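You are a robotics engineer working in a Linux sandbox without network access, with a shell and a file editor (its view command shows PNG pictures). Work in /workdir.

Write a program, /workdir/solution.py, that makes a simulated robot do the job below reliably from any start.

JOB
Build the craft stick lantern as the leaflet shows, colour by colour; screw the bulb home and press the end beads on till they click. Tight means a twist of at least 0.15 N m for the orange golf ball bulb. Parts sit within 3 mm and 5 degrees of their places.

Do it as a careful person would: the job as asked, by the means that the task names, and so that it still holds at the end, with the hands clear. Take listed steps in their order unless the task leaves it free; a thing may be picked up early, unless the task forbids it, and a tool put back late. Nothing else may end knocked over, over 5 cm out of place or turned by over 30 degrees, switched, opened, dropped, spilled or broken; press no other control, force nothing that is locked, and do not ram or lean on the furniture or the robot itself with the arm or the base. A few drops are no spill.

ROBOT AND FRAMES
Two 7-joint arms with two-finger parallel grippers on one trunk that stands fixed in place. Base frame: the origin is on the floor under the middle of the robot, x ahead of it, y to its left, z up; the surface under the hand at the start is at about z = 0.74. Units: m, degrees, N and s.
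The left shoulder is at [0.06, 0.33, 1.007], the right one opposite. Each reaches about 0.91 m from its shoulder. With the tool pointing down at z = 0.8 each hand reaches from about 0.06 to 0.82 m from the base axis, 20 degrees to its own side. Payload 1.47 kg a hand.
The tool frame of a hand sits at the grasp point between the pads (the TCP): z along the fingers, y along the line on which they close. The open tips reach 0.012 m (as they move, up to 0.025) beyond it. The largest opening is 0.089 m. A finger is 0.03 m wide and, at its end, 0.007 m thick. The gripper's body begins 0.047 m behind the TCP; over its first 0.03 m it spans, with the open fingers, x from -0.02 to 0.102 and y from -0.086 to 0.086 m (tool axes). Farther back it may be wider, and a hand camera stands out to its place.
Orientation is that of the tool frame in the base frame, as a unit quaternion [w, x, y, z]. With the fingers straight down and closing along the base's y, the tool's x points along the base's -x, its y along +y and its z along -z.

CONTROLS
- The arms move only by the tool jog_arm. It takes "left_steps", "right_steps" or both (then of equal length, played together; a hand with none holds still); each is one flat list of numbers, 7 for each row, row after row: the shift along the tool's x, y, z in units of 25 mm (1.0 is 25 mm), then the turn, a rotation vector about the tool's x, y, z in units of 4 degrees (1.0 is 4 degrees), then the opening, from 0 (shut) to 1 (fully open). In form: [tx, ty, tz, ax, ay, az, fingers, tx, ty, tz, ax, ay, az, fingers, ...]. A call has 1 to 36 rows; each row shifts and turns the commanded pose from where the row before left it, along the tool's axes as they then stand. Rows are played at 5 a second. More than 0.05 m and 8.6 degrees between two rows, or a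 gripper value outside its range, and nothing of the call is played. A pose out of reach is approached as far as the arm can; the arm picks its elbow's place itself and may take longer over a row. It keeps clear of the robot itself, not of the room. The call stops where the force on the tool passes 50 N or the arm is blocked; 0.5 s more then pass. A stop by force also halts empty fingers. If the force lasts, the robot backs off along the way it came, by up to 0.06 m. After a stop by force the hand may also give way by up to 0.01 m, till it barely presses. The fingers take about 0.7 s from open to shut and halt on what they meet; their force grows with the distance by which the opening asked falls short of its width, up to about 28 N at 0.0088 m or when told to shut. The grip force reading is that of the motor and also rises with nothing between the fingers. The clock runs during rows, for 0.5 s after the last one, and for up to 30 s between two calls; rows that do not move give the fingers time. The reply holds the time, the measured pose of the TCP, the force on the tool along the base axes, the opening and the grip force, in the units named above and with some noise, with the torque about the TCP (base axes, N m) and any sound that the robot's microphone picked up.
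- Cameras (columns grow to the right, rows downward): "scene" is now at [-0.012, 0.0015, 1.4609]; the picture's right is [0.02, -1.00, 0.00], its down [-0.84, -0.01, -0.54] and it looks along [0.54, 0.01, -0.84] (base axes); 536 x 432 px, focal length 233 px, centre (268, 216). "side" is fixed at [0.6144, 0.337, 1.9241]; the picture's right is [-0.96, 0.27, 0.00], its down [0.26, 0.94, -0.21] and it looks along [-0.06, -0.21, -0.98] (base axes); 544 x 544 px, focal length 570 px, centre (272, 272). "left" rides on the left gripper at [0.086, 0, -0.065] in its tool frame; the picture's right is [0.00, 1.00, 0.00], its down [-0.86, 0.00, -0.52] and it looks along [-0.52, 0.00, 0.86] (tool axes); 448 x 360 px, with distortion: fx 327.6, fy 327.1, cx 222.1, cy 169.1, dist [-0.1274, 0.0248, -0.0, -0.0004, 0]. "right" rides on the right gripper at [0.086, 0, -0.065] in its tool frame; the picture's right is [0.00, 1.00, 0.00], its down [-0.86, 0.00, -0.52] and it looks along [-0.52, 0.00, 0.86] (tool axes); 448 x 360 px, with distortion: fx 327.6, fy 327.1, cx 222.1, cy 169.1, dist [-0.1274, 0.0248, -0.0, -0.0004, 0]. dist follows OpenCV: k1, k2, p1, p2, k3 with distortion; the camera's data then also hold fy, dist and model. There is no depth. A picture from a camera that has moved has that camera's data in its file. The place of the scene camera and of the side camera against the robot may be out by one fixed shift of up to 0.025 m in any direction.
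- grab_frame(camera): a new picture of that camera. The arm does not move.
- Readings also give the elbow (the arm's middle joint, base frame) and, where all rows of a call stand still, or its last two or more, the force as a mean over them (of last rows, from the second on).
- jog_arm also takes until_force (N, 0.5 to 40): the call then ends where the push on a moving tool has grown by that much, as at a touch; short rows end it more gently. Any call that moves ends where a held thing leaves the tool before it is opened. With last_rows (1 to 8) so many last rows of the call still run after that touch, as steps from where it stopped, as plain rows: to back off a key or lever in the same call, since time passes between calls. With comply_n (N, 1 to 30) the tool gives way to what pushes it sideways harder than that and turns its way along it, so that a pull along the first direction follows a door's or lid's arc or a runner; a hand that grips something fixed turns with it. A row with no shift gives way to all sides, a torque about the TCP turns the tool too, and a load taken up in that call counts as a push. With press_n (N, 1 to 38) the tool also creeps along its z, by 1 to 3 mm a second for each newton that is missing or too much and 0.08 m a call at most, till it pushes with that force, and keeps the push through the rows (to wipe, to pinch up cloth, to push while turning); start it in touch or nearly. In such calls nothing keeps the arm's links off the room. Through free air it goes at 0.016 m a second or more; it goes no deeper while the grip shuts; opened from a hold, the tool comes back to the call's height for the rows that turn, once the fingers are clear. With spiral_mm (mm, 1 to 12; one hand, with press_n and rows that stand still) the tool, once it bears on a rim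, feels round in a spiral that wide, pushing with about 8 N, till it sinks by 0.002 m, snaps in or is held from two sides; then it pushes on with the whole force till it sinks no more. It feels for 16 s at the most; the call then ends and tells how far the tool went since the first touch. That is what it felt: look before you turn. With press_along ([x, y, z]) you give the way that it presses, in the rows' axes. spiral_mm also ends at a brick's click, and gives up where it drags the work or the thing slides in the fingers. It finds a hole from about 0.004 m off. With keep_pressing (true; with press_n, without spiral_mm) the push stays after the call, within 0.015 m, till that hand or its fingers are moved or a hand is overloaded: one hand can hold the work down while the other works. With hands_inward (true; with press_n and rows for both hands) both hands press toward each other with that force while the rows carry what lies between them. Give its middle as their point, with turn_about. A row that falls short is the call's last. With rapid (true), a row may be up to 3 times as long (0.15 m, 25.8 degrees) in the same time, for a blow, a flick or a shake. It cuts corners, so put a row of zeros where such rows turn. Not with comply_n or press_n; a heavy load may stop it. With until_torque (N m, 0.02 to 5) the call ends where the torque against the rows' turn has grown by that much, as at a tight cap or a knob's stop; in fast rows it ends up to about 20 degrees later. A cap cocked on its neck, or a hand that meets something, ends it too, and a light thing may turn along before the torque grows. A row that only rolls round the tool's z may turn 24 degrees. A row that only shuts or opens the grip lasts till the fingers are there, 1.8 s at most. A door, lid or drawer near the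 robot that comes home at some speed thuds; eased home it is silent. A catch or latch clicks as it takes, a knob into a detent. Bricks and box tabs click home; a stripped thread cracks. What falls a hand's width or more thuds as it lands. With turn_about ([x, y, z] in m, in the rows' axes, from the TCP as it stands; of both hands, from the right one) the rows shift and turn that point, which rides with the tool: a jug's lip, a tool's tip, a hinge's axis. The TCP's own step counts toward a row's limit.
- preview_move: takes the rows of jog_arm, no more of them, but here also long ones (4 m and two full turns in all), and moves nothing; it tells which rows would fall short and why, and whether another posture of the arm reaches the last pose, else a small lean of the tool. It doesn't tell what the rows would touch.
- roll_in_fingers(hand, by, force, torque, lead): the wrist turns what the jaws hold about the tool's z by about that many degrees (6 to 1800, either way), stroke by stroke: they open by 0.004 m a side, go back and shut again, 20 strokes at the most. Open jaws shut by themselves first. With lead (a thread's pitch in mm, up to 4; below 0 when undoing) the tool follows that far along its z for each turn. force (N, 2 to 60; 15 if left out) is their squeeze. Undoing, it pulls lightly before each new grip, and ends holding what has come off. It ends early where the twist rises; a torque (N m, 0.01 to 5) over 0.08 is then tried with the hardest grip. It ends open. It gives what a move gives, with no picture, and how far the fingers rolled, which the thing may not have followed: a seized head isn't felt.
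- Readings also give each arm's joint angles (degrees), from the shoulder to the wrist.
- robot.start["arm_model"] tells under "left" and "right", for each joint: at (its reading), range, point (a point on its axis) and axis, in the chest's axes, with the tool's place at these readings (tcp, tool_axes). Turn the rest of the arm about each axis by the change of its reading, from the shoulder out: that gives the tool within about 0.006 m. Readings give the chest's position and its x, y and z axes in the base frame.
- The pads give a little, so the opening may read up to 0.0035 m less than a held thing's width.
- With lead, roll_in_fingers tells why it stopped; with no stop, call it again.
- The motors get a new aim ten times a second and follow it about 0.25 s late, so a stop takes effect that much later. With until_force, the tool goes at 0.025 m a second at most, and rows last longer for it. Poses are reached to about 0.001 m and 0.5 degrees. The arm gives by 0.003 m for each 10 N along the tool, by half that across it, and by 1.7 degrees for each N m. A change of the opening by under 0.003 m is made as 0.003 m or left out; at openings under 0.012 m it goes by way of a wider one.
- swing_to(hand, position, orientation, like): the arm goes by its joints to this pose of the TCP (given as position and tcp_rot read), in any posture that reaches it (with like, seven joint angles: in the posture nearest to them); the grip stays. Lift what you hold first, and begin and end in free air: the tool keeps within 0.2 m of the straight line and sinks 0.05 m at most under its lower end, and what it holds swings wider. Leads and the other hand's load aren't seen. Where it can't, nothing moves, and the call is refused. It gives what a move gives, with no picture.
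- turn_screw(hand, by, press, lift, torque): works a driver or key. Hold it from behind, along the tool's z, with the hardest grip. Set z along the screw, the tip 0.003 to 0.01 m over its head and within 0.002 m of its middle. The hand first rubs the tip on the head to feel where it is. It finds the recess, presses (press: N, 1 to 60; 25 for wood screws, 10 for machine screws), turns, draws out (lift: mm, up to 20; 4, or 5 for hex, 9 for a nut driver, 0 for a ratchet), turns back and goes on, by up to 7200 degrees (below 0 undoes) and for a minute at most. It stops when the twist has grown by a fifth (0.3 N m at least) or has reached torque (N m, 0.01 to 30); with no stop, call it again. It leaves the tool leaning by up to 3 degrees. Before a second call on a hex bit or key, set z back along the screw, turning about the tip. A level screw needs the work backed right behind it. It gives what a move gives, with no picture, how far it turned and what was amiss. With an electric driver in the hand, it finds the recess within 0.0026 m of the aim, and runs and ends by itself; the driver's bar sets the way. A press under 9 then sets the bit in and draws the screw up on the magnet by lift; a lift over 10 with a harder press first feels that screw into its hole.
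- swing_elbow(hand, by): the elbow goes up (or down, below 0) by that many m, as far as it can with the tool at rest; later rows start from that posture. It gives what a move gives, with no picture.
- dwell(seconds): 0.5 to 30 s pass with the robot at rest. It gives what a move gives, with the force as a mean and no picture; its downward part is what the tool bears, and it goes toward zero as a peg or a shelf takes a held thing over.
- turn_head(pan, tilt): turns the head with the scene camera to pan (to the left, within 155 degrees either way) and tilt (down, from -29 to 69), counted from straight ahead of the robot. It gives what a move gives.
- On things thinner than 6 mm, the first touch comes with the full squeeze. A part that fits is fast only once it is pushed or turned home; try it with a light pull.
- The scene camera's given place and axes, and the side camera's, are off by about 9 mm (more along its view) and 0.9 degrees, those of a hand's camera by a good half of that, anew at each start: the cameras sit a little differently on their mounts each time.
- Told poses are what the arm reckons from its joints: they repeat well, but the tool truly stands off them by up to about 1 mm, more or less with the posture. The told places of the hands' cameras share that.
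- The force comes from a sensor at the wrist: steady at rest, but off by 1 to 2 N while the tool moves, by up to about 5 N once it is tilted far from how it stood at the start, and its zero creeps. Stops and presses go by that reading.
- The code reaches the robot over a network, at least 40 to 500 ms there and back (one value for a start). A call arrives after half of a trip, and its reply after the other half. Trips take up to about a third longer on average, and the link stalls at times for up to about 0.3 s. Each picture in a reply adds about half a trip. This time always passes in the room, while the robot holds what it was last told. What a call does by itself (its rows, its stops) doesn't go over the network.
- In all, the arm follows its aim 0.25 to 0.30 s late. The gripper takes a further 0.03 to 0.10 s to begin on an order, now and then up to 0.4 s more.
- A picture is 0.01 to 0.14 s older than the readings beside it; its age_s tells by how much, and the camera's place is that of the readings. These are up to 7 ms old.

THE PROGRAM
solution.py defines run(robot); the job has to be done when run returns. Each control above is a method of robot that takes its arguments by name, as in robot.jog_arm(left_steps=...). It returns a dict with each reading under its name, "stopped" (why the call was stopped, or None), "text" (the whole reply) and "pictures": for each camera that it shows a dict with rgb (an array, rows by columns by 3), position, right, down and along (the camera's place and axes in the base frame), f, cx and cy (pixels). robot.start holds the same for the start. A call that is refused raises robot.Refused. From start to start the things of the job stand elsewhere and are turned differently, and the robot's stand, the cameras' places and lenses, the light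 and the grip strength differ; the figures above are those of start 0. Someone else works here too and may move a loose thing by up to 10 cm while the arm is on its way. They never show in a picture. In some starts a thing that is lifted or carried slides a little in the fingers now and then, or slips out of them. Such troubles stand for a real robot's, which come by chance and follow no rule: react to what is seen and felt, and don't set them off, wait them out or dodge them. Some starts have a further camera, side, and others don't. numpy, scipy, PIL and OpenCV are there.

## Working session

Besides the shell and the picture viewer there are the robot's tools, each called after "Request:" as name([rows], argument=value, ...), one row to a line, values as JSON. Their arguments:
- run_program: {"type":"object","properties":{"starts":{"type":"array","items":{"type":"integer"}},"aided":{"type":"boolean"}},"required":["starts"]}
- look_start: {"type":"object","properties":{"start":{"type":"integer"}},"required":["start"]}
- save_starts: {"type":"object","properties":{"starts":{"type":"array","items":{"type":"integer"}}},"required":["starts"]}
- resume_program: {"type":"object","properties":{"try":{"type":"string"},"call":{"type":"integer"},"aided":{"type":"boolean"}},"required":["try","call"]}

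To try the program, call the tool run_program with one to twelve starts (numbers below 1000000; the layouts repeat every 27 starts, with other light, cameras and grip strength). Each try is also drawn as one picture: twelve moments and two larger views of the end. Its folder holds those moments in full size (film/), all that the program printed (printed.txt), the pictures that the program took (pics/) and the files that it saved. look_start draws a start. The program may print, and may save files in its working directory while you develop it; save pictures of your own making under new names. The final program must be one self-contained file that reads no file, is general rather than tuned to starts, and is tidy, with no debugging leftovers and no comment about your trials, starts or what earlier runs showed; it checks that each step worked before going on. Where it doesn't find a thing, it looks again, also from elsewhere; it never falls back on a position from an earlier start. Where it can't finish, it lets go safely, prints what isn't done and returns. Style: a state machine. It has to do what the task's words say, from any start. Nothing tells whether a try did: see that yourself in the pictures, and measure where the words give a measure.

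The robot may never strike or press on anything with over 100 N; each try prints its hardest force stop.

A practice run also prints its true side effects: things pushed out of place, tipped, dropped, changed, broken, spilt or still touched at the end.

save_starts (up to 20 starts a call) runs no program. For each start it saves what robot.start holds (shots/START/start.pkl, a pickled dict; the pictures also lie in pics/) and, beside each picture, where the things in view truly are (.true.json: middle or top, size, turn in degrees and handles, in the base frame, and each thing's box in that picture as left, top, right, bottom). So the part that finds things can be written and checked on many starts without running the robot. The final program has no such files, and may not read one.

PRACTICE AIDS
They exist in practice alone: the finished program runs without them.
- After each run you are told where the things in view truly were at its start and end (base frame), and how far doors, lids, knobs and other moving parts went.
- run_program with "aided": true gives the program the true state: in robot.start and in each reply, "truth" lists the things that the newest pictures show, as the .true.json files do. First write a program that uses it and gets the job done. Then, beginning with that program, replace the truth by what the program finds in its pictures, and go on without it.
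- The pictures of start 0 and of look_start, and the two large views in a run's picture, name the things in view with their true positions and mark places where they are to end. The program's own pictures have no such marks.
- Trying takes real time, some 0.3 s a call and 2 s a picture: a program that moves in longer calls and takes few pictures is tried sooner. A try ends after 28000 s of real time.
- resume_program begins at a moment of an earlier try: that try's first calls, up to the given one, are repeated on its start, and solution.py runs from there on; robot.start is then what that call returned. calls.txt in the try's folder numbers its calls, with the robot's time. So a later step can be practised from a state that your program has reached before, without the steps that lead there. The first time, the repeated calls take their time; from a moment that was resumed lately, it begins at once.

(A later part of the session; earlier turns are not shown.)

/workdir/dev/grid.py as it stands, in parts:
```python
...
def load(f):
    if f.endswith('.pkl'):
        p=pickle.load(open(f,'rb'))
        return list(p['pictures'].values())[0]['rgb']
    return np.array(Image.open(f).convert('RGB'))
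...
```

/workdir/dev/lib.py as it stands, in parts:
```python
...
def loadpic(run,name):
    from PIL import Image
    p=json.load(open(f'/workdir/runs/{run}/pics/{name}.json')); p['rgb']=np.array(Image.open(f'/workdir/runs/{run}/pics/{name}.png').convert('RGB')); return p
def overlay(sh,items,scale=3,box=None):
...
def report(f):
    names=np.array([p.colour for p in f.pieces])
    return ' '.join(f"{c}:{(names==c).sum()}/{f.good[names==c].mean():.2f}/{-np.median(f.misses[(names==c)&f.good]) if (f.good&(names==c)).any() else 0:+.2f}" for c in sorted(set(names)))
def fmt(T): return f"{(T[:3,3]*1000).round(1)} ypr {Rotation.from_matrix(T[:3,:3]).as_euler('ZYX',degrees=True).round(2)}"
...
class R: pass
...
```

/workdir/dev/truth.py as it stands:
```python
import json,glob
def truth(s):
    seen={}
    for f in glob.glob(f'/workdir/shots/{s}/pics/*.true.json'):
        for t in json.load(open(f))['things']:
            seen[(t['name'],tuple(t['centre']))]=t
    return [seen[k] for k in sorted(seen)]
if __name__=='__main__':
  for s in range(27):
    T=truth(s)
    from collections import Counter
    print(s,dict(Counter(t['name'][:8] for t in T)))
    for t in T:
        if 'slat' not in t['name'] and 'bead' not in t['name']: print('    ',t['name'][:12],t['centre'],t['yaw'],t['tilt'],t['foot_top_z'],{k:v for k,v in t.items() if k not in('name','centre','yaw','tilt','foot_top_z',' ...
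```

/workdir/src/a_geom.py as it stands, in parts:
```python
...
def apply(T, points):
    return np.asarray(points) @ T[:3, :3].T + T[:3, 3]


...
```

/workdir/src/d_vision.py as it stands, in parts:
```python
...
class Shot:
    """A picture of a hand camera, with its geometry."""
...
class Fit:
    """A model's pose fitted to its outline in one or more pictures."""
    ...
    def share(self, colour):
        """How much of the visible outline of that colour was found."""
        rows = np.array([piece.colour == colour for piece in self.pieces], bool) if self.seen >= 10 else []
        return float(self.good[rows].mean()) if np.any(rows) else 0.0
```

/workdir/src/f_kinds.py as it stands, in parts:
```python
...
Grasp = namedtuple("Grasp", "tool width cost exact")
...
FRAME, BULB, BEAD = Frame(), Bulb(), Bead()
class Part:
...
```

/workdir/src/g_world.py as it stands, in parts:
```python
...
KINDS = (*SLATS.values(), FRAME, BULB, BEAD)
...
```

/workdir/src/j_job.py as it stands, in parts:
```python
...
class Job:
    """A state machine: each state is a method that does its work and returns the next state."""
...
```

```bash
cd /workdir && sed -n 261,520p src/j_job.py; cat dev/harness.py dev/lib.py dev/build.sh
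```

```text
        spots = terrain.benches(min(kind.size / 2 + 0.03, 0.09), world.base[:3, 3], [arm.kin.shoulder] * 2)
        spots = spots or [np.append(self.part.middle[:2], world.table)]
        tools = np.array([hand_down(spot + 0.028 * UP, yaw, 10) for spot in spots for yaw in range(0, 360, 30)])
        cost = strain(terrain, arm, tools, crowding(terrain, tools, arm.grasp.width + 0.02)[0], 0.03 + kind.size)
        tool = cheapest([cost], [arm], tools)[1]
        crew.travel(arm, lifted(tool, 0.03 + kind.size))
        arm.move(tool, step=0.005, until_force=3)
        self.part = arm.held.moved(arm.tool)
        crew.let_go(arm, arm.grasp.width + 0.02)
        crew.rise(arm)
        self.tries += 1
        return self.search

    def hand_over(self):
        """The other hand takes the slat from its top."""
        crew, giver, choice = self.crew, self.arm, self.choice
        taker, kind = choice.arm, giver.held.kind
        in_part = inv(choice.goal) @ choice.tool
        crew.travel(giver, choice.goal @ inv(giver.held.pose))
        crew.look_in_hand(giver)
        slat = giver.tool @ giver.held.pose
        taker.grip(choice.opening)
        crew.travel(taker, slat @ in_part @ shift(z=-0.12), alone=False)
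        hand = [Piece(corners(box)).placed(giver.tool) for box in finger_boxes(giver.gap)]
        for back in (0.06, 0.03):
            taker.go(slat @ in_part @ shift(z=-back), step=0.015)
            fit = Fit([crew.look(taker).without(hand)], kind.model, slat, kind.slack)
            if fit.share(kind.colour) < 0.5:
                raise Trouble(f"the {taker.name} hand does not see the {kind.name}")
            slat = fit.pose
        taker.go(slat @ in_part, step=0.004, until_force=4)
        taker.grasp = choice.grasp
        taker.grip(0)
        if not crew.gripping(taker):
            taker.grip(choice.opening)
            raise Trouble(f"the {taker.name} hand did not get hold of the {kind.name}")
        taker.held, self.arm = Part(kind, inv(taker.tool) @ slat), taker
        crew.let_go(giver, giver.grasp.width + 0.014)
        giver.go(giver.aim @ shift(z=-0.12), step=0.015)
        crew.park(giver)
        crew.look_in_hand(taker)
        return self.route

    # ------------------------------------------------------------ building

    def mount(self):
        """Brings the held part over its place, measures both, and feels it down."""
        crew, world, arm, goal = self.crew, self.world, self.arm, self.choice.goal
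        kind = arm.held.kind
        entry = kind.mouth - goal[2, 3]

        def tool(height):
            return lifted(world.base @ goal @ inv(arm.held.pose), height)

        lowest = max(0, (self.choice.tool - tool(0))[2, 3])
        middle = pose(world.base[:3, :3] @ (goal[:3, 3] * (-1, -1, 0))) @ tool(entry + 0.025)
        middle = lifted(middle, max(0, Terrain(world).sunk(apply(middle, crew.cloud(arm)), 0.025) + 0.02))
        shots = []
        for stop in [middle] * bool(np.isfinite(arm.kin.solve([middle])[1][0])) + [None]:
            crew.travel(arm, tool(entry + 0.014) if stop is None else stop)
            shots.append(crew.look_in_hand(arm))
            fit = world.fit_base(shots, world.base)
            if fit is None:
                return self.find_lantern
            world.base = fit.pose
        self.place = goal
        arm.clicked = False
        arm.go(tool(entry + 0.005), step=0.005, rest=1)
        if arm.move(tool(max(entry - 0.008, lowest)), step=0.002, until_force=3):
            arm.move(tool(lowest), step=0.005, until_force=4)
        if self.depth() < kind.engage - 0.003 and self.misses % 2 and kind is not BULB:
            arm.move(rest=3, press_n=5, spiral_mm=3, press_along=(arm.aim[:3, :3].T @ -UP).tolist())
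        crew.look_in_hand(arm)
        if self.depth() < kind.engage - 0.003:
            self.misses += 1
            raise Trouble(f"the {kind.name} did not go on")
        crew.let_go(arm, self.choice.opening)
        crew.rise(arm, max(HOVER, self.depth(goal) - lowest + 0.03))
        return self.check

    def depth(self, T=None):
        """How far the held part (or one at T in the base's axes) is beyond the mouth of its place."""
        T = inv(self.world.base) @ self.arm.tool @ self.arm.held.pose if T is None else T
        return self.kind.mouth - T[2, 3]

    def find_lantern(self):
        """The lantern is not where it was: looks for it from high up."""
        world, shots = self.world, []
        self.tries += 1
        for _ in range(4):
            shots.append(self.crew.look_at(world.base[:3, 3] + 0.08 * UP, 0.4, shots))
            fit = world.find_base(shots[-1])
            if fit:
                world.base, self.routes = fit.pose, None
                world.observe(shots[-1])
                return self.route if self.arm.held else self.check
        raise Trouble("the lantern is nowhere to be seen")

    def check(self):
        """Looks whether the part sits in its place."""
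        world, kind, shots = self.world, self.kind, [self.crew.look(self.arm)]
        for _ in range(3):
            fit = world.fit_base([shot.without(Part(kind, world.base @ self.place).pieces()) for shot in shots], world.base)
            if fit:
                world.base = fit.pose
                seat = world.fit_mounted(shots, kind, self.place)
                if seat is not None and (len(shots) > 1 or seat[2, 3] - self.place[2, 3] < 0.002):
                    break
            shots.append(self.crew.look_at(apply(world.base, self.place[:3, 3]), 0.26, shots))
        else:
            if fit is None:
                return self.find_lantern
            self.part, self.place = Part(kind, world.base @ self.place), None
            raise Trouble(f"the {kind.name} is not in its place")
        self.part = Part(kind, world.base @ seat)
        if kind is BULB:
            return self.screw
        if kind is BEAD:
            return self.press_bead
        return self.done if seat[2, 3] - self.place[2, 3] < 0.0025 and seat[2, 2] > 0.999 else self.push_down

    def push_down(self):
        """A slat or the frame hangs on its posts: shut fingers push on its middle."""
        top = self.kind.hull[:, 2].max()
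        terrain = Terrain(self.world)
        arm, tool = press_pose(terrain, self.crew.arms, apply(self.world.base @ self.place, (0, 0, top + 0.001)), 0)
        self.arm = arm
        arm.grip(0)
        self.crew.travel(arm, lifted(tool, self.depth(self.place) + 0.02))
        arm.move(tool, step=0.004, until_force=10)
        self.crew.rise(arm, self.depth(self.place) + 0.03)
        arm.grip(0.07)
        self.tries += 2
        return self.check

    def screw(self):
        """Turns the bulb in until it is tight, and tries the twist once more."""
        crew, world = self.crew, self.world
        height = (self.part.middle - world.base[:3, 3])[2]
        arm, tool = screwing_pose(Terrain(world), crew.arms, apply(world.base, (0, 0, height)))
        self.arm = arm
        arm.grip(0.062)
        crew.travel(arm, lifted(tool, HOVER))
        fit = world.fit_base([crew.look(arm).without(self.part.pieces())], world.base)
        if fit is None:
            return self.find_lantern
        tool, world.base = pose(fit.pose[:3, 3] - world.base[:3, 3]) @ tool, fit.pose
        arm.go(lifted(tool, HOVER - 0.01))
        arm.go(tool, step=0.005, until_force=4)
        for _ in range(3):
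            reply = arm.call("roll_in_fingers", hand=arm.name, by=1080, lead=THREAD_LEAD, torque=TIGHT + 0.05)
            arm.aim, arm.opening = arm.tool, arm.gap
            if "rose" in reply["text"]:
                break
        twist = self.try_twist(arm)
        arm.grip(0.062)
        crew.rise(arm)
        if twist < TIGHT + 0.02:
            raise Trouble(f"the bulb takes a twist of only {twist:.2f} N m")
        self.place = shift(z=BULB_HOME)
        return self.done

    def try_twist(self, arm):
        """The twist that the bulb takes when it is turned on by a few degrees."""
        arm.grip(0)
        arm.move(rest=2)
        before, twist = arm.read("wrist_torque")[2], 0
        for _ in range(6):
            arm.move(arm.aim @ turn("z", 1.5), rest=1)
            twist = abs(arm.read("wrist_torque")[2] - before)
            if twist > TIGHT + 0.04:
                break
        return twist

    def press_bead(self):
        """Presses on the bead with shut fingers, harder and harder until it clicks."""
        crew, world = self.crew, self.world
        if self.arm.clicked:
            return self.done
        centre = apply(world.base @ self.place, (0, 0, 0.0095))
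        arm, tool = press_pose(Terrain(world), crew.arms, centre, 0.0095)
        self.arm = arm
        arm.grip(0)
        crew.travel(arm, lifted(tool, 0.025))
        arm.clicked = False
        arm.move(lifted(tool, -0.004), step=0.003, until_force=3)
        for force in (12, 20, 29, 38):
            if not arm.clicked:
                arm.move(rest=5, press_n=force, press_along=(arm.aim[:3, :3].T @ -UP).tolist())
        if not arm.clicked:
            arm.move(lifted(arm.aim, -0.016), step=0.002, until_force=40)
        crew.rise(arm, 0.04)
        if not arm.clicked:
            self.tries += 3
            raise Trouble("the bead did not click")
        return self.done

    def done(self):
        kind, places = self.steps[0]
        self.world.built.append(Part(kind, self.place))
        places.pop(int(np.argmin([norm(T[:3, 3] - self.place[:3, 3]) for T in places])))
        if not places:
            self.steps.pop(0)
        self.routes = self.place = self.part = None
        self.tries, self.misses, self.failed = 0, 0, []
        return self.choose

    # ------------------------------------------------------------ when things go wrong, and the end

    def recover(self):
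        """Draws the hands back, finds out what they still hold, and goes on from there."""
        crew, arm = self.crew, self.arm
        if not self.world.surveyed:
            self.tries += 3
            return self.survey
        out = [hand for hand in crew.arms if not hand.parked]
        if len(out) == 2:
            idle = crew.other(arm)
            idle.move(idle.aim @ shift(z=-0.1), step=0.015)
            crew.park(idle)
        if arm is None or arm.parked:
            return self.check if self.place is not None else self.choose
        if arm.held and arm.gap < arm.grasp.width / 2 - 0.002:
            self.part = arm.held.moved(arm.tool)
            crew.let_go(arm, arm.grasp.width + 0.008)
        depth = Terrain(self.world).sunk(apply(arm.aim, crew.cloud(arm)), 0.012)
        if depth > -0.03:
            arm.move(lifted(arm.aim, min(depth + 0.04, 0.09)), step=0.01)
        if arm.held:
            self.place = None
            try:
                crew.look_in_hand(arm)
            except Trouble:
                return self.lay_aside
            return self.route
        if self.place is not None:
            return self.check
        arm.grip(0.07)
        self.world.observe(crew.look(arm))
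        return self.choose

    def stop(self):
        """Empties the hands, takes them out of the way and tells what is left undone."""
        for kind, places in self.steps:
            print(f"Not done: {len(places)} x {kind.name}.")
        if self.arm and self.arm.held:
            self.lay_aside()
        for arm in self.crew.arms:
            self.crew.park(arm)
        if not self.steps:
            print("The lantern is built.")


def run(robot):
    Job(robot).run()


import pickle, time, zlib, os, functools, traceback
np.set_printoptions(precision=4, suppress=True, linewidth=170)
def fmt(T): return 'None' if T is None else f"{(T[:3,3]*1000).round(1)} ypr {Rotation.from_matrix(T[:3,:3]).as_euler('ZYX',degrees=True).round(1)}"
def report(f):
    if f.seen < 10: return 'unseen'
    names=np.array([p.colour for p in f.pieces])
    return f'sc {f.score:.2f} '+' '.join(f"{c}:{(names==c).sum()}/{f.good[names==c].mean():.2f}" for c in sorted(set(names)))
class Spy:
    def __init__(s, robot):
        s._r = robot; s.start = robot.start; s.Refused = robot.Refused; s.n = 0; s.t = 0; s.log = open('trace.txt', 'w'); s.truth = robot.start.get('truth'); s.pics = {}
    def say(s, *a): print(*a, file=s.log, flush=True)
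    def __getattr__(s, name):
        f = getattr(s._r, name)
        def g(**kw):
            s.n += 1
            try: r = f(**kw)
            except s._r.Refused as e:
                s.say(s.n, name, 'REFUSED', e); raise
            h = kw.get('hand') or ('left' if 'left_steps' in kw else 'right' if 'right_steps' in kw else None)
            opts = ' '.join(f"{k[:5]}={len(v) // 7 if k.endswith('steps') else v}" for k, v in kw.items() if k not in ('like', 'position', 'orientation', 'hand', 'press_along'))
            line = f'{s.n} {name[:5]} {opts}'
            if h and 'time_s' in r:
                s.t = r['time_s']; w,x,y,z = r[h+'_tcp_rot']; M = Rotation.from_quat([x,y,z,w]).as_matrix()
                line += f" t={s.t} {h[0]} p{r[h+'_position']} z{M[:,2].round(2)} F{r[h+'_contact_force']} T{r[h+'_wrist_torque']} g {r[h+'_finger_gap']} J{np.round(r[h+'_joint angles']).astype(int)}"
            if r.get('stopped'): line += ' STOP ' + str(r['stopped'])
            extra = [l for l in r['text'].split('\n') if not l.startswith(('time_s', 'left_', 'right_', 'chest', 'head', 'taken', 'left joints', 'right joints', 'stopped'))]
            if extra: line += ' | ' + ' | '.join(extra)
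            s.say(line)
            if 'truth' in r: s.truth = r['truth']
            return r
        return g
def snapshot(job):
    w = job.world; P = lambda p: None if p is None else (p.kind.name, p.pose)
    return dict(world=dict(table=w.table, leaflet=w.leaflet, base=w.base, surveyed=w.surveyed), built=[P(p) for p in w.built], parts=[P(p) for p in w.parts],
        votes=zlib.compress(w.votes.astype(np.float16).tobytes(), 1), steps=[(k.name, list(pl)) for k, pl in job.steps],
        arms=[dict({k: getattr(a, k) for k in ('aim', 'opening', 'mount_error', 'parked', 'clicked')}, reply={k: v for k, v in a.reply.items() if k not in ('pictures', 'truth')}, held=P(a.held), grasp=a.grasp and tuple(a.grasp)) for a in job.crew.arms],
        arm=job.arm and job.arm.name, part=P(job.part), index=w.parts.index(job.part) if job.part in w.parts else None, job=dict(place=job.place, tries=job.tries, misses=job.misses, failed=list(job.failed)))
def restore(job, d):
    K = {k.name: k for k in KINDS}; P = lambda p: None if p is None else Part(K[p[0]], p[1]); w = job.world
    vars(w).update(d['world']); w.built = [P(p) for p in d['built']]; w.parts = [P(p) for p in d['parts']]
    w.votes = np.frombuffer(zlib.decompress(d['votes']), np.float16).reshape(w.votes.shape).astype(np.float32)
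    job.steps = [(K[k], pl) for k, pl in d['steps']]; vars(job).update(d['job'])
    for a, e in zip(job.crew.arms, d['arms']):
        vars(a).update(e); a.held = P(e['held']); a.grasp = e['grasp'] and Grasp(*e['grasp'])
        if a.name == d['arm']: job.arm = a
    job.part = P(d['part']) if d['index'] is None else w.parts[d['index']]
STATES = 'survey choose search inspect pick route set_down lay_aside hand_over mount find_lantern check push_down screw press_bead done recover stop'.split()
def run(robot):
    spy = Spy(robot); snaps = []; shots = {}
    if RESUME:
        old = pickle.load(open(RESUME[0], 'rb')); spy.start = dict(old['start']); spy.n = RESUME[1]
    def wrap_state(name):
        f = getattr(Job, name)
        @functools.wraps(f)
        def g(job):
            snaps.append((spy.n, name, snapshot(job)))
            spy.say('==', name, job.steps[0][0].name if job.steps else '', 'call', spy.n, 't', spy.t, 'tries', job.tries)
            t0 = time.process_time()
            try: nxt = f(job)
            except Trouble as e: spy.say('!!', name, e); raise
            if name == 'survey': spy.say('  base', fmt(job.world.base), [fmt(a.mount_error) for a in job.crew.arms], [(p.kind.name[:3], round(float(p.pose[2, 2]), 1)) for p in job.world.parts if p.pose[2, 2] < 0.9], len(job.world.parts))
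            if name == 'inspect': spy.say('  part', fmt(job.part.pose), 'axis', job.part.pose[:3, 2].round(2))
            if name == 'route': spy.say('  choice', round(job.choice.cost, 1), fmt(job.choice.tool))
            if name in ('set_down', 'hand_over', 'search', 'lay_aside', 'find_lantern', 'push_down') and VERBOSE: print(f'[{spy.n}] {name}', job.kind.name)
            if name == 'done' and STOP_AFTER and len(job.world.built) >= STOP_AFTER: return None
            return nxt
        setattr(Job, name, g)
    for name in STATES: wrap_state(name)
    def after(cls, name, tell):
        f = getattr(cls, name)
        def g(*a, **k):
            r = f(*a, **k); tell(r, *a); return r
        setattr(cls, name, g)
    after(Crew, 'look', lambda r, c, arm: shots.__setitem__(spy.n, (arm.name, arm.tool[:3, 3], arm.gap, spy.truth)))
    after(Crew, 'look_in_hand', lambda r, c, arm: spy.say('  held', fmt(arm.held.pose), 'world', fmt(r.tool @ arm.held.pose), 'rel', fmt(inv(c.world.base) @ r.tool @ arm.held.pose)))
    after(World, 'fit_base', lambda r, w, *a: len(a) == 2 and spy.say('  base', r and fmt(r.pose), r and report(r)))
    after(World, 'fit_mounted', lambda r, w, sh, k, place: spy.say('  seat', r is not None and fmt(inv(place) @ r)))
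    after(Routes, 'pick', lambda c, r, part, *a: spy.say('  pickplan', part.middle.round(3), round(c.cost, 1), c.arm and c.arm.name, c.grasp and c.grasp.exact, c.tool is not None and c.tool[:3, 2].round(2)))
    after(Job, 'try_twist', lambda r, *a: spy.say('  twist', r))
    job = Job(spy)
    if RESUME:
        n, name, d = [s for s in old['snaps'] if s[0] == RESUME[1] and s[1] == RESUME[2]][0]
        restore(job, d); job.survey = getattr(job, name)
    try: job.run()
    except Exception:
        spy.say(traceback.format_exc()); print(traceback.format_exc()[-700:])
    finally:
        pickle.dump(dict(snaps=snaps, shots=shots, start={k: v for k, v in spy.start.items() if k != 'pictures'}), open('snaps.pkl', 'wb'))
        print('calls', spy.n, 'time', spy.t, 'built', len(job.world.built))
import glob,pickle,sys,json
sys.path.insert(0,'/workdir/dev')
for f in sorted(glob.glob('/workdir/src/*.py')): exec(compile(open(f).read(),f,'exec'))
np.set_printoptions(precision=4,suppress=True,linewidth=170)
from grid import grid
from truth import truth
def loadlog(run): return {e['name']:e for e in pickle.load(open(f'/workdir/runs/{run}/log.pkl','rb'))}
def loadpic(run,name):
    from PIL import Image
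    p=json.load(open(f'/workdir/runs/{run}/pics/{name}.json')); p['rgb']=np.array(Image.open(f'/workdir/runs/{run}/pics/{name}.png').convert('RGB')); return p
def overlay(sh,items,scale=3,box=None):
    im=cv2.resize(sh.rgb.astype(np.uint8),None,fx=scale,fy=scale,interpolation=cv2.INTER_CUBIC)
    m=cv2.resize(sh.hidden.astype(np.uint8),None,fx=scale,fy=scale,interpolation=0)
    im[(m-cv2.erode(m,np.ones((3,3))))>0]=(255,0,255)
    allp=[]
    for pieces,T in items:
        P,n,o=sh.edges(pieces,T)
        if not len(P): continue
        uv=sh.project(apply(T,P)); allp.append(uv)
        for u in uv: cv2.circle(im,tuple(np.round(((u+0.5)*scale-0.5)*16).astype(int)),12,(0,255,255),-1,cv2.LINE_AA,4)
    if box and allp:
        a=np.vstack(allp);c=((a.min(0)+a.max(0))/2*scale).astype(int); im=np.pad(im,((box,box),(box,box),(0,0))); im=im[c[1]:c[1]+2*box,c[0]:c[0]+2*box]
    return im
def report(f):
    names=np.array([p.colour for p in f.pieces])
    return ' '.join(f"{c}:{(names==c).sum()}/{f.good[names==c].mean():.2f}/{-np.median(f.misses[(names==c)&f.good]) if (f.good&(names==c)).any() else 0:+.2f}" for c in sorted(set(names)))
def fmt(T): return f"{(T[:3,3]*1000).round(1)} ypr {Rotation.from_matrix(T[:3,:3]).as_euler('ZYX',degrees=True).round(2)}"
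mounts=pickle.load(open('/workdir/dev/mounts.pkl','rb'))
def mk(e,M): return Shot(e['pic'],e['tool'][:3,3],e['gap'],M)
def world_from(s,verbose=True):
    import time
    L=loadlog(f'015_start{s}'); S={k:mk(e,mounts[s,e['hand']]) for k,e in L.items()}
    w=World(); w.leaflet=find_leaflet([S['leaf0'],S['leaf1']],0.74)
    w.base=w.find_base(S['rightbase']).pose
    t0=time.time()
    for k in S:
        if k[-1] in '0123' and k[:-1] in ('left','right') or k in('rightbase','rightframe'): w.observe(S[k])
    if verbose: print(s,'observe',round(time.time()-t0,1),[(p.kind.name[:3],round(float(p.pose[2,2]),1)) for p in w.parts if p.pose[2,2]<0.95],len(w.parts))
    return w
def show(t,spots=()):
    h=np.clip((t.height-0.73)/0.06,0,1)*255
    im=np.dstack([h]*3).astype(np.uint8); im[t.other]=(255,0,0); im[~t.seen&(t.height<=t.floor),2]=120
    for p in spots: cv2.circle(im,tuple(((p[:2]-ORIGIN)/CELL).astype(int)[::-1]),4,(0,255,0),-1)
    return im[::-1,::-1][80:470,40:-20].copy()
class R: pass
def arms_of(s):
    r=R(); r.start=pickle.load(open(f'/workdir/shots/{s}/start.pkl','rb')); return [Arm(r,h) for h in ('left','right')]
def desc(c):
    if c.tool is None: return 'none'
    return f"{c.cost:.1f} {c.arm.name} p{c.tool[:3,3].round(3)} z{c.tool[:3,2].round(2)} x{c.tool[:3,0].round(2)} ex={c.grasp.exact}"
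import time
#!/bin/bash
# usage: build.sh [python assignments]
cd /workdir
{ cat src/*.py; echo; echo "RESUME=None; STOP_AFTER=0; VERBOSE=1"; echo "$1"; cat dev/harness.py; } > solution.py
python -c "import ast;ast.parse(open('solution.py').read())" && python -m pyflakes solution.py 2>/dev/null | grep -v redefinition | head
```

```bash
cd /workdir && ls runs/016_start1 && cut -c1-230 runs/016_start1/trace.txt | sed -n 1,130p
```

```text
calls.txt
film
film.png
pics
printed.txt
snaps.pkl
solution.py
trace.txt
== survey bulb call 0 t 0 tries 0
1 swing  t=6.5 l p[0.43, 0.3503, 1.3003] z[ 0.82  0.   -0.57] F[1.0, -0.3, 1.4] T[0.01, 0.25, 0.04] g 0.0889 J[ -81  -34   27   96 -123  -77  133]
2 swing  t=10.3 r p[0.4295, -0.3495, 1.2997] z[ 0.82 -0.   -0.57] F[-0.7, 0.1, -0.3] T[0.05, -0.09, -0.03] g 0.0889 J[ -2 -51  -2 129   2  47  -4]
3 swing  t=13.0 r p[0.5121, -0.0098, 1.1119] z[ 0.42  0.2  -0.88] F[0.2, -0.1, -0.2] T[0.05, 0.02, 0.02] g 0.0889 J[ 34  -6   2 110  -7  49  15]
4 jog_a right=1 t=14.8 r p[0.5119, -0.0086, 1.1119] z[ 0.42  0.2  -0.88] F[-0.1, 0.1, 0.0] T[0.01, 0.0, 0.0] g 0.0889 J[ 34  -6   2 110  -7  49  15]
5 grab_ camer=right
6 swing  t=17.9 r p[0.52, -0.2932, 1.1109] z[ 0.52 -0.   -0.86] F[-0.5, 0.1, -0.2] T[0.02, -0.07, -0.01] g 0.0889 J[  4 -26   1 130  -4  45   7]
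7 jog_a right=1 t=19.6 r p[0.5195, -0.2947, 1.1111] z[ 0.52 -0.   -0.86] F[-0.4, -0.2, 0.2] T[0.06, -0.03, 0.01] g 0.0889 J[  4 -26   1 131  -3  45   7]
8 grab_ camer=right
9 swing  t=24.1 r p[0.579, -0.2259, 0.9435] z[-0. -0. -1.] F[0.1, -0.2, 0.2] T[0.02, 0.01, 0.01] g 0.0889 J[ 10  12   2 105  -1  62 -78]
10 jog_a right=1 t=25.0 r p[0.5788, -0.226, 0.9436] z[-0. -0. -1.] F[0.3, -0.2, 0.4] T[0.03, 0.05, 0.01] g 0.0889 J[ 10  12   2 105   0  62 -78]
11 grab_ camer=right
12 swing  t=31.1 r p[0.5789, -0.3637, 0.9431] z[-0.  0. -1.] F[-0.1, 0.1, 0.4] T[-0.01, -0.01, 0.0] g 0.0889 J[ -2  11  -2 108   0  62  86]
13 jog_a right=1 t=32.0 r p[0.5791, -0.3637, 0.9433] z[-0.  0. -1.] F[0.1, 0.1, 0.1] T[-0.02, 0.02, 0.0] g 0.0889 J[ -2  11  -2 108   0  62  86]
14 grab_ camer=right
15 swing  t=37.1 r p[0.5949, -0.2785, 0.9734] z[ 0.18  0.18 -0.97] F[0.1, -0.2, -0.3] T[0.05, 0.02, 0.01] g 0.0889 J[ -7   5  10 113  12  51 -49]
16 jog_a right=1 t=38.0 r p[0.5949, -0.2787, 0.9734] z[ 0.18  0.18 -0.97] F[0.0, -0.2, -0.1] T[0.05, 0.01, 0.01] g 0.0889 J[ -7   5  10 113  12  51 -49]
17 grab_ camer=right
18 swing  t=42.5 r p[0.6175, -0.2449, 1.1363] z[ 0.94 -0.   -0.34] F[-1.3, 0.0, -0.6] T[0.06, -0.14, -0.05] g 0.0889 J[-39 -18  49 140  11 -17   5]
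19 jog_a right=1 t=43.5 r p[0.6177, -0.2449, 1.1362] z[ 0.94  0.   -0.34] F[-1.1, 0.3, -0.6] T[0.04, -0.13, -0.09] g 0.0889 J[-39 -18  49 140  11 -17   5]
20 grab_ camer=right
21 jog_a right=3 t=45.2 r p[0.6175, -0.3054, 1.1357] z[ 0.94  0.   -0.34] F[-0.9, 0.1, -0.4] T[0.04, -0.09, -0.08] g 0.0889 J[-23 -14  22 142  -9 -19  13]
22 jog_a right=1 t=46.1 r p[0.6176, -0.3051, 1.136] z[ 0.94  0.   -0.34] F[-1.1, 0.3, -0.6] T[0.03, -0.11, -0.09] g 0.0889 J[-23 -14  22 142  -9 -19  13]
23 grab_ camer=right
24 swing  t=49.0 r p[0.4634, -0.0147, 1.0095] z[ 0.45  0.26 -0.86] F[0.2, -0.3, 0.1] T[0.07, 0.03, 0.04] g 0.0889 J[ 37 -12   2 135 -10  26  16]
25 jog_a right=1 t=50.0 r p[0.4639, -0.015, 1.0096] z[ 0.45  0.26 -0.86] F[0.0, -0.1, 0.0] T[0.04, 0.02, 0.02] g 0.0889 J[ 37 -12   2 135 -10  26  16]
26 grab_ camer=right
27 swing  t=52.1 r p[0.5112, -0.0241, 1.0114] z[ 0.24  0.15 -0.96] F[0.9, -0.7, 0.2] T[0.1, 0.14, 0.03] g 0.0889 J[ 33   1   1 113  -1  49  39]
28 jog_a right=1 t=53.1 r p[0.5112, -0.0239, 1.0119] z[ 0.24  0.15 -0.96] F[0.0, -0.1, -0.1] T[0.02, 0.01, 0.02] g 0.0889 J[ 33   1   1 113  -1  49  39]
29 grab_ camer=right
30 swing  t=55.7 r p[0.6998, -0.0075, 1.0481] z[ 0.6   0.28 -0.75] F[-0.1, -0.3, -0.3] T[0.08, -0.01, 0.01] g 0.0889 J[26 21  2 95 -4 22  5]
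31 jog_a right=1 t=56.6 r p[0.6997, -0.0071, 1.0476] z[ 0.61  0.28 -0.74] F[-0.2, 0.0, -0.3] T[0.04, -0.02, -0.01] g 0.0889 J[26 21  2 95 -4 22  5]
32 grab_ camer=right
33 swing  t=59.8 r p[0.4301, -0.3502, 1.3015] z[ 0.82  0.   -0.58] F[-0.6, 0.2, -0.8] T[0.03, -0.13, -0.05] g 0.0889 J[ -2 -51  -2 128   3  48  -4]
34 swing  t=63.7 l p[0.5195, 0.3028, 1.1117] z[ 0.51  0.   -0.86] F[0.5, 0.1, 0.8] T[-0.03, 0.13, -0.01] g 0.0889 J[  4 -26   0 130  -3  45   6]
35 jog_a left_=1 t=64.7 l p[0.5195, 0.3038, 1.1115] z[ 0.51  0.   -0.86] F[0.5, 0.2, 1.0] T[-0.03, 0.13, -0.01] g 0.0889 J[  4 -26   0 130  -3  45   6]
36 grab_ camer=left
37 swing  t=69.5 l p[0.5785, 0.3726, 0.9429] z[-0.  0. -1.] F[-0.3, 0.3, 0.3] T[-0.06, -0.04, 0.0] g 0.0889 J[ -6  11   2 108   0  62  86]
38 jog_a left_=1 t=70.4 l p[0.5785, 0.3725, 0.9431] z[-0.  0. -1.] F[-0.4, 0.2, 0.7] T[-0.03, -0.05, 0.0] g 0.0889 J[ -6  11   2 108   0  62  86]
39 grab_ camer=left
40 swing  t=76.5 l p[0.5788, 0.2344, 0.9433] z[ 0.  0. -1.] F[-0.1, 0.1, 0.5] T[-0.02, -0.01, 0.0] g 0.0889 J[  9  12   2 106  -1  62 -79]
41 jog_a left_=1 t=77.4 l p[0.5788, 0.2344, 0.9433] z[ 0.  0. -1.] F[0.2, 0.2, 0.7] T[-0.03, 0.03, 0.0] g 0.0889 J[  9  12   2 106  -1  62 -79]
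42 grab_ camer=left
43 swing  t=83.2 l p[0.5947, 0.3198, 0.9742] z[ 0.18  0.18 -0.97] F[0.7, -0.5, -0.1] T[0.08, 0.09, 0.04] g 0.0889 J[  9   5  -4 113 -14  53  58]
44 jog_a left_=1 t=84.2 l p[0.595, 0.3191, 0.974] z[ 0.18  0.18 -0.97] F[1.1, -0.6, 0.0] T[0.08, 0.16, 0.05] g 0.0889 J[  9   5  -4 113 -14  53  58]
45 grab_ camer=left
  pickplan [0.772 0.05  0.765] 0.7 left True [ 0.34 -0.04 -0.94]
  pickplan [0.772 0.05  0.765] 0.6 left True [ 0.34 -0.04 -0.94]
  base [498.8   3.6 741.4] ypr [136.3  -0.   -0.1] ['[2.4 1.4 5.4] ypr [-0.3 -0.   0.3]', '[-0.8 -0.7  0.3] ypr [-0.1  0.2 -0.2]'] [] 18
== choose bulb call 45 t 84.2 tries 0
== inspect bulb call 45 t 84.2 tries 0
46 swing  t=107.1 l p[0.6216, -0.2731, 0.9134] z[ 0.3  -0.5  -0.81] F[0.1, 2.0, 0.9] T[-0.17, 0.07, -0.1] g 0.0889 J[43 57  5 55  8 34 17]
47 jog_a left_=1 t=108.0 l p[0.6223, -0.273, 0.9127] z[ 0.31 -0.5  -0.81] F[-0.4, 1.1, 1.4] T[-0.03, 0.02, -0.03] g 0.0889 J[43 57  5 55  8 34 17]
48 grab_ camer=left
49 swing  t=111.5 l p[0.5804, -0.3125, 0.9115] z[ 0.52 -0.29 -0.8 ] F[-0.1, 1.0, 1.7] T[-0.06, 0.14, -0.08] g 0.0889 J[ 57  60  -7  50 -15  38   0]
50 jog_a left_=1 t=112.5 l p[0.58, -0.3129, 0.9114] z[ 0.52 -0.3  -0.8 ] F[0.0, 1.1, 1.4] T[-0.08, 0.11, -0.09] g 0.0889 J[ 57  60  -7  50 -15  38   0]
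51 grab_ camer=left
52 swing  t=118.0 l p[0.43, 0.3506, 1.3008] z[ 0.82 -0.   -0.57] F[1.4, -0.2, 1.4] T[0.01, 0.28, 0.02] g 0.0889 J[ -2 -51  -2 128   2  47  -5]
53 swing  t=120.8 r p[0.6485, -0.3761, 0.912] z[ 0.08  0.27 -0.96] F[0.3, -0.2, -0.2] T[0.03, 0.06, 0.03] g 0.0889 J[-11  24   2  95  18  60  23]
54 jog_a right=1 t=121.7 r p[0.6482, -0.3758, 0.9124] z[ 0.08  0.27 -0.96] F[0.3, -0.1, 0.1] T[0.01, 0.06, 0.03] g 0.0889 J[-11  24   2  96  18  60  22]
55 grab_ camer=right
  part [ 634.9 -318.2  749.5] ypr [0.9 1.5 9.3] axis [ 0.03 -0.16  0.99]
== pick bulb call 55 t 121.7 tries 0
  pickplan [ 0.636 -0.327  0.8  ] 0.0 right True [-0.03  0.16 -0.99]
56 swing  t=126.3 r p[0.6364, -0.3274, 0.8557] z[-0.03  0.16 -0.99] F[0.5, 0.2, -0.2] T[-0.03, 0.07, 0.02] g 0.0889 J[-3 28  0 97 11 57 95]
57 jog_a right=1 t=127.6 r p[0.6364, -0.3272, 0.8555] z[-0.03  0.16 -0.99] F[0.3, -0.1, 0.0] T[0.01, 0.05, 0.01] g 0.0567 J[-3 28  0 97 11 57 95]
58 jog_a right=1 t=128.5 r p[0.6364, -0.3272, 0.8555] z[-0.03  0.16 -0.99] F[0.6, -0.2, 0.2] T[0.02, 0.09, 0.02] g 0.0567 J[-3 28  0 97 11 57 95]
59 grab_ camer=right
60 jog_a right=1 t=129.8 r p[0.6366, -0.3272, 0.8438] z[-0.03  0.16 -0.99] F[0.4, -0.2, -0.1] T[0.02, 0.06, 0.02] g 0.0567 J[-3 29  0 98 11 55 95]
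61 jog_a right=8 until=4 t=132.1 r p[0.6365, -0.3274, 0.8057] z[-0.03  0.16 -0.99] F[0.6, 0.1, 0.3] T[-0.03, 0.1, 0.02] g 0.0567 J[-3 33  0 99 12 51 94]
62 jog_a right=1 t=133.1 r p[0.6363, -0.3274, 0.8056] z[-0.03  0.16 -0.99] F[0.7, 0.1, 0.3] T[-0.03, 0.12, 0.03] g 0.0567 J[-3 33  0 99 12 50 94]
63 grab_ camer=right
!! pick the bulb is not where it was
== recover bulb call 63 t 133.1 tries 1
64 jog_a right=9 t=136.0 r p[0.6364, -0.3272, 0.8881] z[-0.03  0.16 -0.99] F[0.5, 0.0, 0.1] T[-0.02, 0.08, 0.02] g 0.0567 J[-2 26 -1 95 11 61 96]
65 jog_a right=1 t=137.1 r p[0.6364, -0.3272, 0.8879] z[-0.03  0.16 -0.99] F[0.4, 0.0, -0.1] T[-0.01, 0.08, 0.01] g 0.07 J[-2 26  0 95 11 61 96]
66 jog_a right=1 t=138.0 r p[0.6364, -0.3272, 0.8879] z[-0.03  0.16 -0.99] F[0.5, 0.1, -0.3] T[-0.02, 0.09, 0.01] g 0.07 J[-2 26  0 95 11 61 96]
67 grab_ camer=right
== choose bulb call 67 t 138.0 tries 1
== inspect bulb call 67 t 138.0 tries 1
68 swing  t=141.2 r p[0.6367, -0.3292, 0.9249] z[-0.   -0.19 -0.98] F[0.2, 0.1, 0.0] T[-0.01, 0.01, -0.02] g 0.07 J[  7  23  -4  94 -11  64  98]
69 jog_a right=1 t=142.2 r p[0.6365, -0.3294, 0.925] z[-0.   -0.19 -0.98] F[0.1, 0.1, -0.1] T[-0.01, 0.01, -0.02] g 0.07 J[  7  23  -4  94 -11  64  98]
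70 grab_ camer=right
71 swing  t=146.1 r p[0.6709, -0.2688, 0.9023] z[-0.07 -0.52 -0.85] F[-0.7, 0.6, -0.3] T[-0.12, -0.11, 0.02] g 0.07 J[ 20  42  -5  70 -26  82  37]
72 jog_a right=1 t=147.0 r p[0.6711, -0.2686, 0.9025] z[-0.07 -0.52 -0.85] F[-0.5, 0.5, -0.3] T[-0.1, -0.08, 0.01] g 0.07 J[ 20  42  -5  70 -26  82  37]
73 grab_ camer=right
74 swing  t=152.2 r p[0.5884, -0.2943, 0.9117] z[ 0.39 -0.05 -0.92] F[-0.3, 0.3, -0.6] T[-0.01, -0.08, 0.0] g 0.07 J[  3   3   2 132 -12  23 -75]
75 jog_a right=1 t=153.1 r p[0.5881, -0.2943, 0.9112] z[ 0.39 -0.05 -0.92] F[0.0, 0.3, -0.2] T[-0.02, -0.01, -0.02] g 0.07 J[  3   3   2 132 -12  23 -75]
76 grab_ camer=right
  part [ 640.4 -334.1  750. ] ypr [ 1.3 -4.3 -8.4] axis [-0.08  0.14  0.99]
== pick bulb call 76 t 153.1 tries 1
  pickplan [ 0.636 -0.327  0.801] 0.0 right True [ 0.08 -0.14 -0.99]
77 swing  t=160.4 r p[0.636, -0.326, 0.8865] z[ 0.07 -0.14 -0.99] F[0.0, 0.3, -0.2] T[-0.04, -0.01, -0.01] g 0.07 J[  5  22  -2 103 -10  52  98]
78 jog_a right=2 t=161.5 r p[0.6354, -0.3259, 0.8557] z[ 0.07 -0.14 -0.99] F[0.1, -0.1, 0.3] T[0.02, 0.01, -0.01] g 0.07 J[  5  24  -3 105 -10  48  99]
79 jog_a right=1 t=162.7 r p[0.6354, -0.3259, 0.8559] z[ 0.07 -0.14 -0.99] F[0.2, 0.1, 0.1] T[-0.01, 0.03, -0.01] g 0.0567 J[  5  24  -3 105 -10  47  99]
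80 jog_a right=1 t=163.6 r p[0.6354, -0.3259, 0.8559] z[ 0.07 -0.14 -0.99] F[0.1, 0.0, 0.2] T[0.0, 0.01, -0.01] g 0.0567 J[  5  24  -3 105 -10  47  99]
81 grab_ camer=right
82 jog_a right=1 t=164.9 r p[0.6364, -0.3259, 0.8438] z[ 0.07 -0.14 -0.99] F[-0.1, 0.1, 0.0] T[-0.01, -0.02, -0.01] g 0.0567 J[  5  26  -3 105 -10  46  99]
83 jog_a right=8 until=4 t=167.2 r p[0.6362, -0.3258, 0.8055] z[ 0.07 -0.14 -0.99] F[0.4, 0.2, 0.0] T[-0.05, 0.05, -0.01] g 0.0567 J[  6  29  -3 106 -11  41 100]
84 jog_a right=1 t=168.1 r p[0.636, -0.3258, 0.8056] z[ 0.07 -0.14 -0.99] F[0.2, 0.2, 0.0] T[-0.04, 0.02, -0.01] g 0.0567 J[  6  29  -3 106 -11  41 100]
85 grab_ camer=right
!! pick the bulb is not where it was
== recover bulb call 85 t 168.1 tries 2
86 jog_a right=9 t=171.1 r p[0.6357, -0.325, 0.8885] z[ 0.08 -0.14 -0.99] F[-0.1, 0.3, -0.1] T[-0.05, -0.03, 0.0] g 0.0567 J[  6  22  -3 103  -9  52  98]
87 jog_a right=1 t=172.2 r p[0.6358, -0.3261, 0.8886] z[ 0.08 -0.14 -0.99] F[0.1, 0.2, -0.3] T[-0.03, 0.0, -0.01] g 0.07 J[  6  22  -3 103  -9  52  98]
88 jog_a right=1 t=173.1 r p[0.6358, -0.326, 0.8886] z[ 0.08 -0.14 -0.99] F[-0.1, 0.3, 0.0] T[-0.04, -0.01, -0.01] g 0.07 J[  6  22  -3 103  -9  52  98]
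89 grab_ camer=right
== choose bulb call 89 t 173.1 tries 2
== inspect bulb call 89 t 173.1 tries 2
90 jog_a right=2 t=175.7 r p[0.6356, -0.3283, 0.9231] z[ 0.   -0.19 -0.98] F[0.5, 0.8, -0.3] T[-0.11, 0.07, -0.03] g 0.07 J[  7  23  -4  95 -10  64  98]
91 jog_a right=1 t=176.6 r p[0.636, -0.3284, 0.9235] z[ 0.   -0.19 -0.98] F[0.0, 0.6, -0.1] T[-0.1, -0.01, -0.01] g 0.07 J[  7  23  -4  95 -10  64  98]
92 grab_ camer=right
93 swing  t=180.9 r p[0.671, -0.2672, 0.9021] z[-0.07 -0.52 -0.85] F[-0.4, 0.5, -0.1] T[-0.08, -0.07, -0.01] g 0.07 J[ 19  42  -4  70 -26  82  37]
94 jog_a right=1 t=181.8 r p[0.6708, -0.2676, 0.9022] z[-0.07 -0.52 -0.85] F[-0.5, 0.4, -0.1] T[-0.08, -0.08, -0.01] g 0.07 J[ 19  42  -4  70 -26  82  38]
95 grab_ camer=right
96 swing  t=187.1 r p[0.5875, -0.2935, 0.912] z[ 0.39 -0.05 -0.92] F[-0.2, 0.4, -0.5] T[-0.03, -0.06, -0.03] g 0.07 J[  4   3   0 132 -12  23 -74]
97 jog_a right=1 t=188.0 r p[0.5877, -0.2934, 0.9118] z[ 0.39 -0.05 -0.92] F[-0.2, 0.2, -0.2] T[0.0, -0.03, -0.02] g 0.07 J[  4   3   0 132 -12  23 -74]
98 grab_ camer=right
  part [ 640.  -334.1  749.9] ypr [ 2.6 -3.7 -8.6] axis [-0.07  0.15  0.99]
== pick bulb call 98 t 188.0 tries 2
  pickplan [ 0.636 -0.327  0.801] 0.0 right True [ 0.07 -0.15 -0.99]
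99 swing  t=195.2 r p[0.636, -0.3262, 0.8865] z[ 0.07 -0.15 -0.99] F[0.1, -0.1, 0.3] T[0.03, 0.02, -0.01] g 0.07 J[  8  22  -5 103  -9  52  96]
100 jog_a right=2 t=196.3 r p[0.6361, -0.3258, 0.8557] z[ 0.07 -0.15 -0.99] F[0.3, 0.1, -0.1] T[-0.02, 0.03, -0.01] g 0.07 J[  8  25  -5 104  -9  48  97]
101 jog_a right=1 t=197.5 r p[0.636, -0.3259, 0.8557] z[ 0.07 -0.15 -0.99] F[0.2, 0.2, -0.1] T[-0.02, 0.02, -0.02] g 0.0567 J[  8  25  -5 104  -9  48  97]
102 jog_a right=1 t=198.4 r p[0.636, -0.3259, 0.8557] z[ 0.07 -0.15 -0.99] F[0.2, 0.3, 0.1] T[-0.03, 0.02, -0.01] g 0.0567 J[  8  25  -5 104  -9  48  97]
103 grab_ camer=right
104 jog_a right=1 t=199.7 r p[0.6352, -0.3256, 0.8443] z[ 0.07 -0.15 -0.99] F[0.2, 0.3, -0.3] T[-0.03, 0.02, -0.02] g 0.0567 J[  6  26  -3 105 -10  46  98]
105 jog_a right=8 until=4 t=202.0 r p[0.6359, -0.3258, 0.8054] z[ 0.07 -0.15 -0.99] F[0.1, 0.3, -0.2] T[-0.06, 0.0, -0.01] g 0.0567 J[  6  30  -3 106 -11  41  99]
106 jog_a right=1 t=202.9 r p[0.6358, -0.3257, 0.8056] z[ 0.07 -0.15 -0.99] F[0.0, 0.3, -0.3] T[-0.05, -0.01, 0.0] g 0.0567 J[  6  30  -3 106 -11  41  99]
107 grab_ camer=right
```

```bash
cd /workdir && cat dev/grid.py; cat > dev/rl.py <<'EOF'
# helpers to reload a run
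from lib import *
class Run:
    def __init__(s, name):
        s.name = name; d = pickle.load(open(f'/workdir/runs/{name}/snaps.pkl','rb')); s.snaps=d['snaps']; s.shots=d['shots']; s.start=d['start']
        s.K={k.name:k for k in KINDS}
    def snap(s, call, state=None):
        c=[x for x in s.snaps if x[0]<=call and (state is None or x[1]==state)]
        return c[-1][2]
    def last(s): return s.snaps[-1][2]
    def shot(s, n, M=None):
        arm,tcp,gap,_=s.shots[n]
        if M is None: M=s.last()['arms'][0 if arm=='left' else 1]['mount_error']
        f=glob.glob(f'/workdir/runs/{s.name}/pics/*{n:03d}_{arm}.png')[0].split('/')[-1][:-4]
        return Shot(loadpic(s.name,f),tcp,gap,M)
    def part(s,p): return None if p is None else Part(s.K[p[0]],p[1])
    def job(s, call, state=None):
        import zlib
        d=s.snap(call,state); r=R(); r.start=s.start; r.Refused=Exception; job=Job(r); P=s.part; w=job.world
        vars(w).update(d['world']); w.built = [P(p) for p in d['built']]; w.parts = [P(p) for p in d['parts']]
        w.votes = np.frombuffer(zlib.decompress(d['votes']), np.float16).reshape(w.votes.shape).astype(np.float32)
        job.steps = [(s.K[k], pl) for k, pl in d['steps']]; vars(job).update(d['job'])
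        for a, e in zip(job.crew.arms, d['arms']):
            vars(a).update(e); a.held = P(e['held']); a.grasp = e['grasp'] and Grasp(*e['grasp'])
            if a.name == d['arm']: job.arm = a
        job.part = P(d['part']) if d['index'] is None else w.parts[d['index']]
        return job
def save(ims,cols=2,path='/workdir/dev/v.png'):
    h=max(i.shape[0] for i in ims);w=max(i.shape[1] for i in ims); rows=(len(ims)+cols-1)//cols
    out=np.zeros((rows*h,cols*w,3),np.uint8)
    for k,i in enumerate(ims): out[k//cols*h:k//cols*h+i.shape[0],k%cols*w:k%cols*w+i.shape[1]]=i
    cv2.imwrite(path,out[...,::-1])
EOF
cat > dev/t16.py <<'EOF'
from rl import *
r=Run('016_start1'); p=r.part(r.snap(55,'pick')['part'])
ims=[]
for n in (48,55,59,63):
    sh=r.shot(n); f=Fit([sh],BULB.model,p.pose,BULB.slack); print(n,report(f),f.share('orange'),fmt(f.pose),(apply(f.pose,BULB.anchor)-p.middle)*1000)
    ims.append(overlay(sh,[(BULB.model,p.pose)],scale=2)[::1,::1])
save([cv2.resize(i,None,fx=0.75,fy=0.75,interpolation=cv2.INTER_AREA) for i in ims])
EOF
cd dev && python t16.py
```

```text
import pickle,numpy as np,sys,cv2
from PIL import Image
def load(f):
    if f.endswith('.pkl'):
        p=pickle.load(open(f,'rb'))
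        return list(p['pictures'].values())[0]['rgb']
    return np.array(Image.open(f).convert('RGB'))
def grid(ims,cols=2,scale=2,out='/workdir/dev/v.png'):
    H=max(i.shape[0] for i in ims);W=max(i.shape[1] for i in ims)
    ims=[np.pad(i,((0,H-i.shape[0]),(0,W-i.shape[1]),(0,0))) for i in ims]
    while len(ims)%cols: ims.append(np.zeros_like(ims[0]))
    g=np.vstack([np.hstack(ims[i:i+cols]) for i in range(0,len(ims),cols)])
    Image.fromarray(g).resize((int(g.shape[1]*scale),int(g.shape[0]*scale)),Image.LANCZOS).save(out)
if __name__=='__main__':
    out,cols,scale=sys.argv[1],int(sys.argv[2]),float(sys.argv[3])
    grid([load(f) for f in sys.argv[4:]],cols,scale,'/workdir/dev/'+out)Traceback (most recent call last):
  File "/workdir/dev/t16.py", line 5, in <module>
    sh=r.shot(n); f=Fit([sh],BULB.model,p.pose,BULB.slack); print(n,report(f),f.share('orange'),fmt(f.pose),(apply(f.pose,BULB.anchor)-p.middle)*1000)
  File "/workdir/dev/rl.py", line 14, in shot
    f=glob.glob(f'/workdir/runs/{s.name}/pics/*{n:03d}_{arm}.png')[0].split('/')[-1][:-4]
      ~~~~~~~~~~~~~~~~~~~~~~~~~~~~~~~~~~~~~~~~~~~~~~~~~~~~~~~~~~~~^^^
IndexError: list index out of range
```

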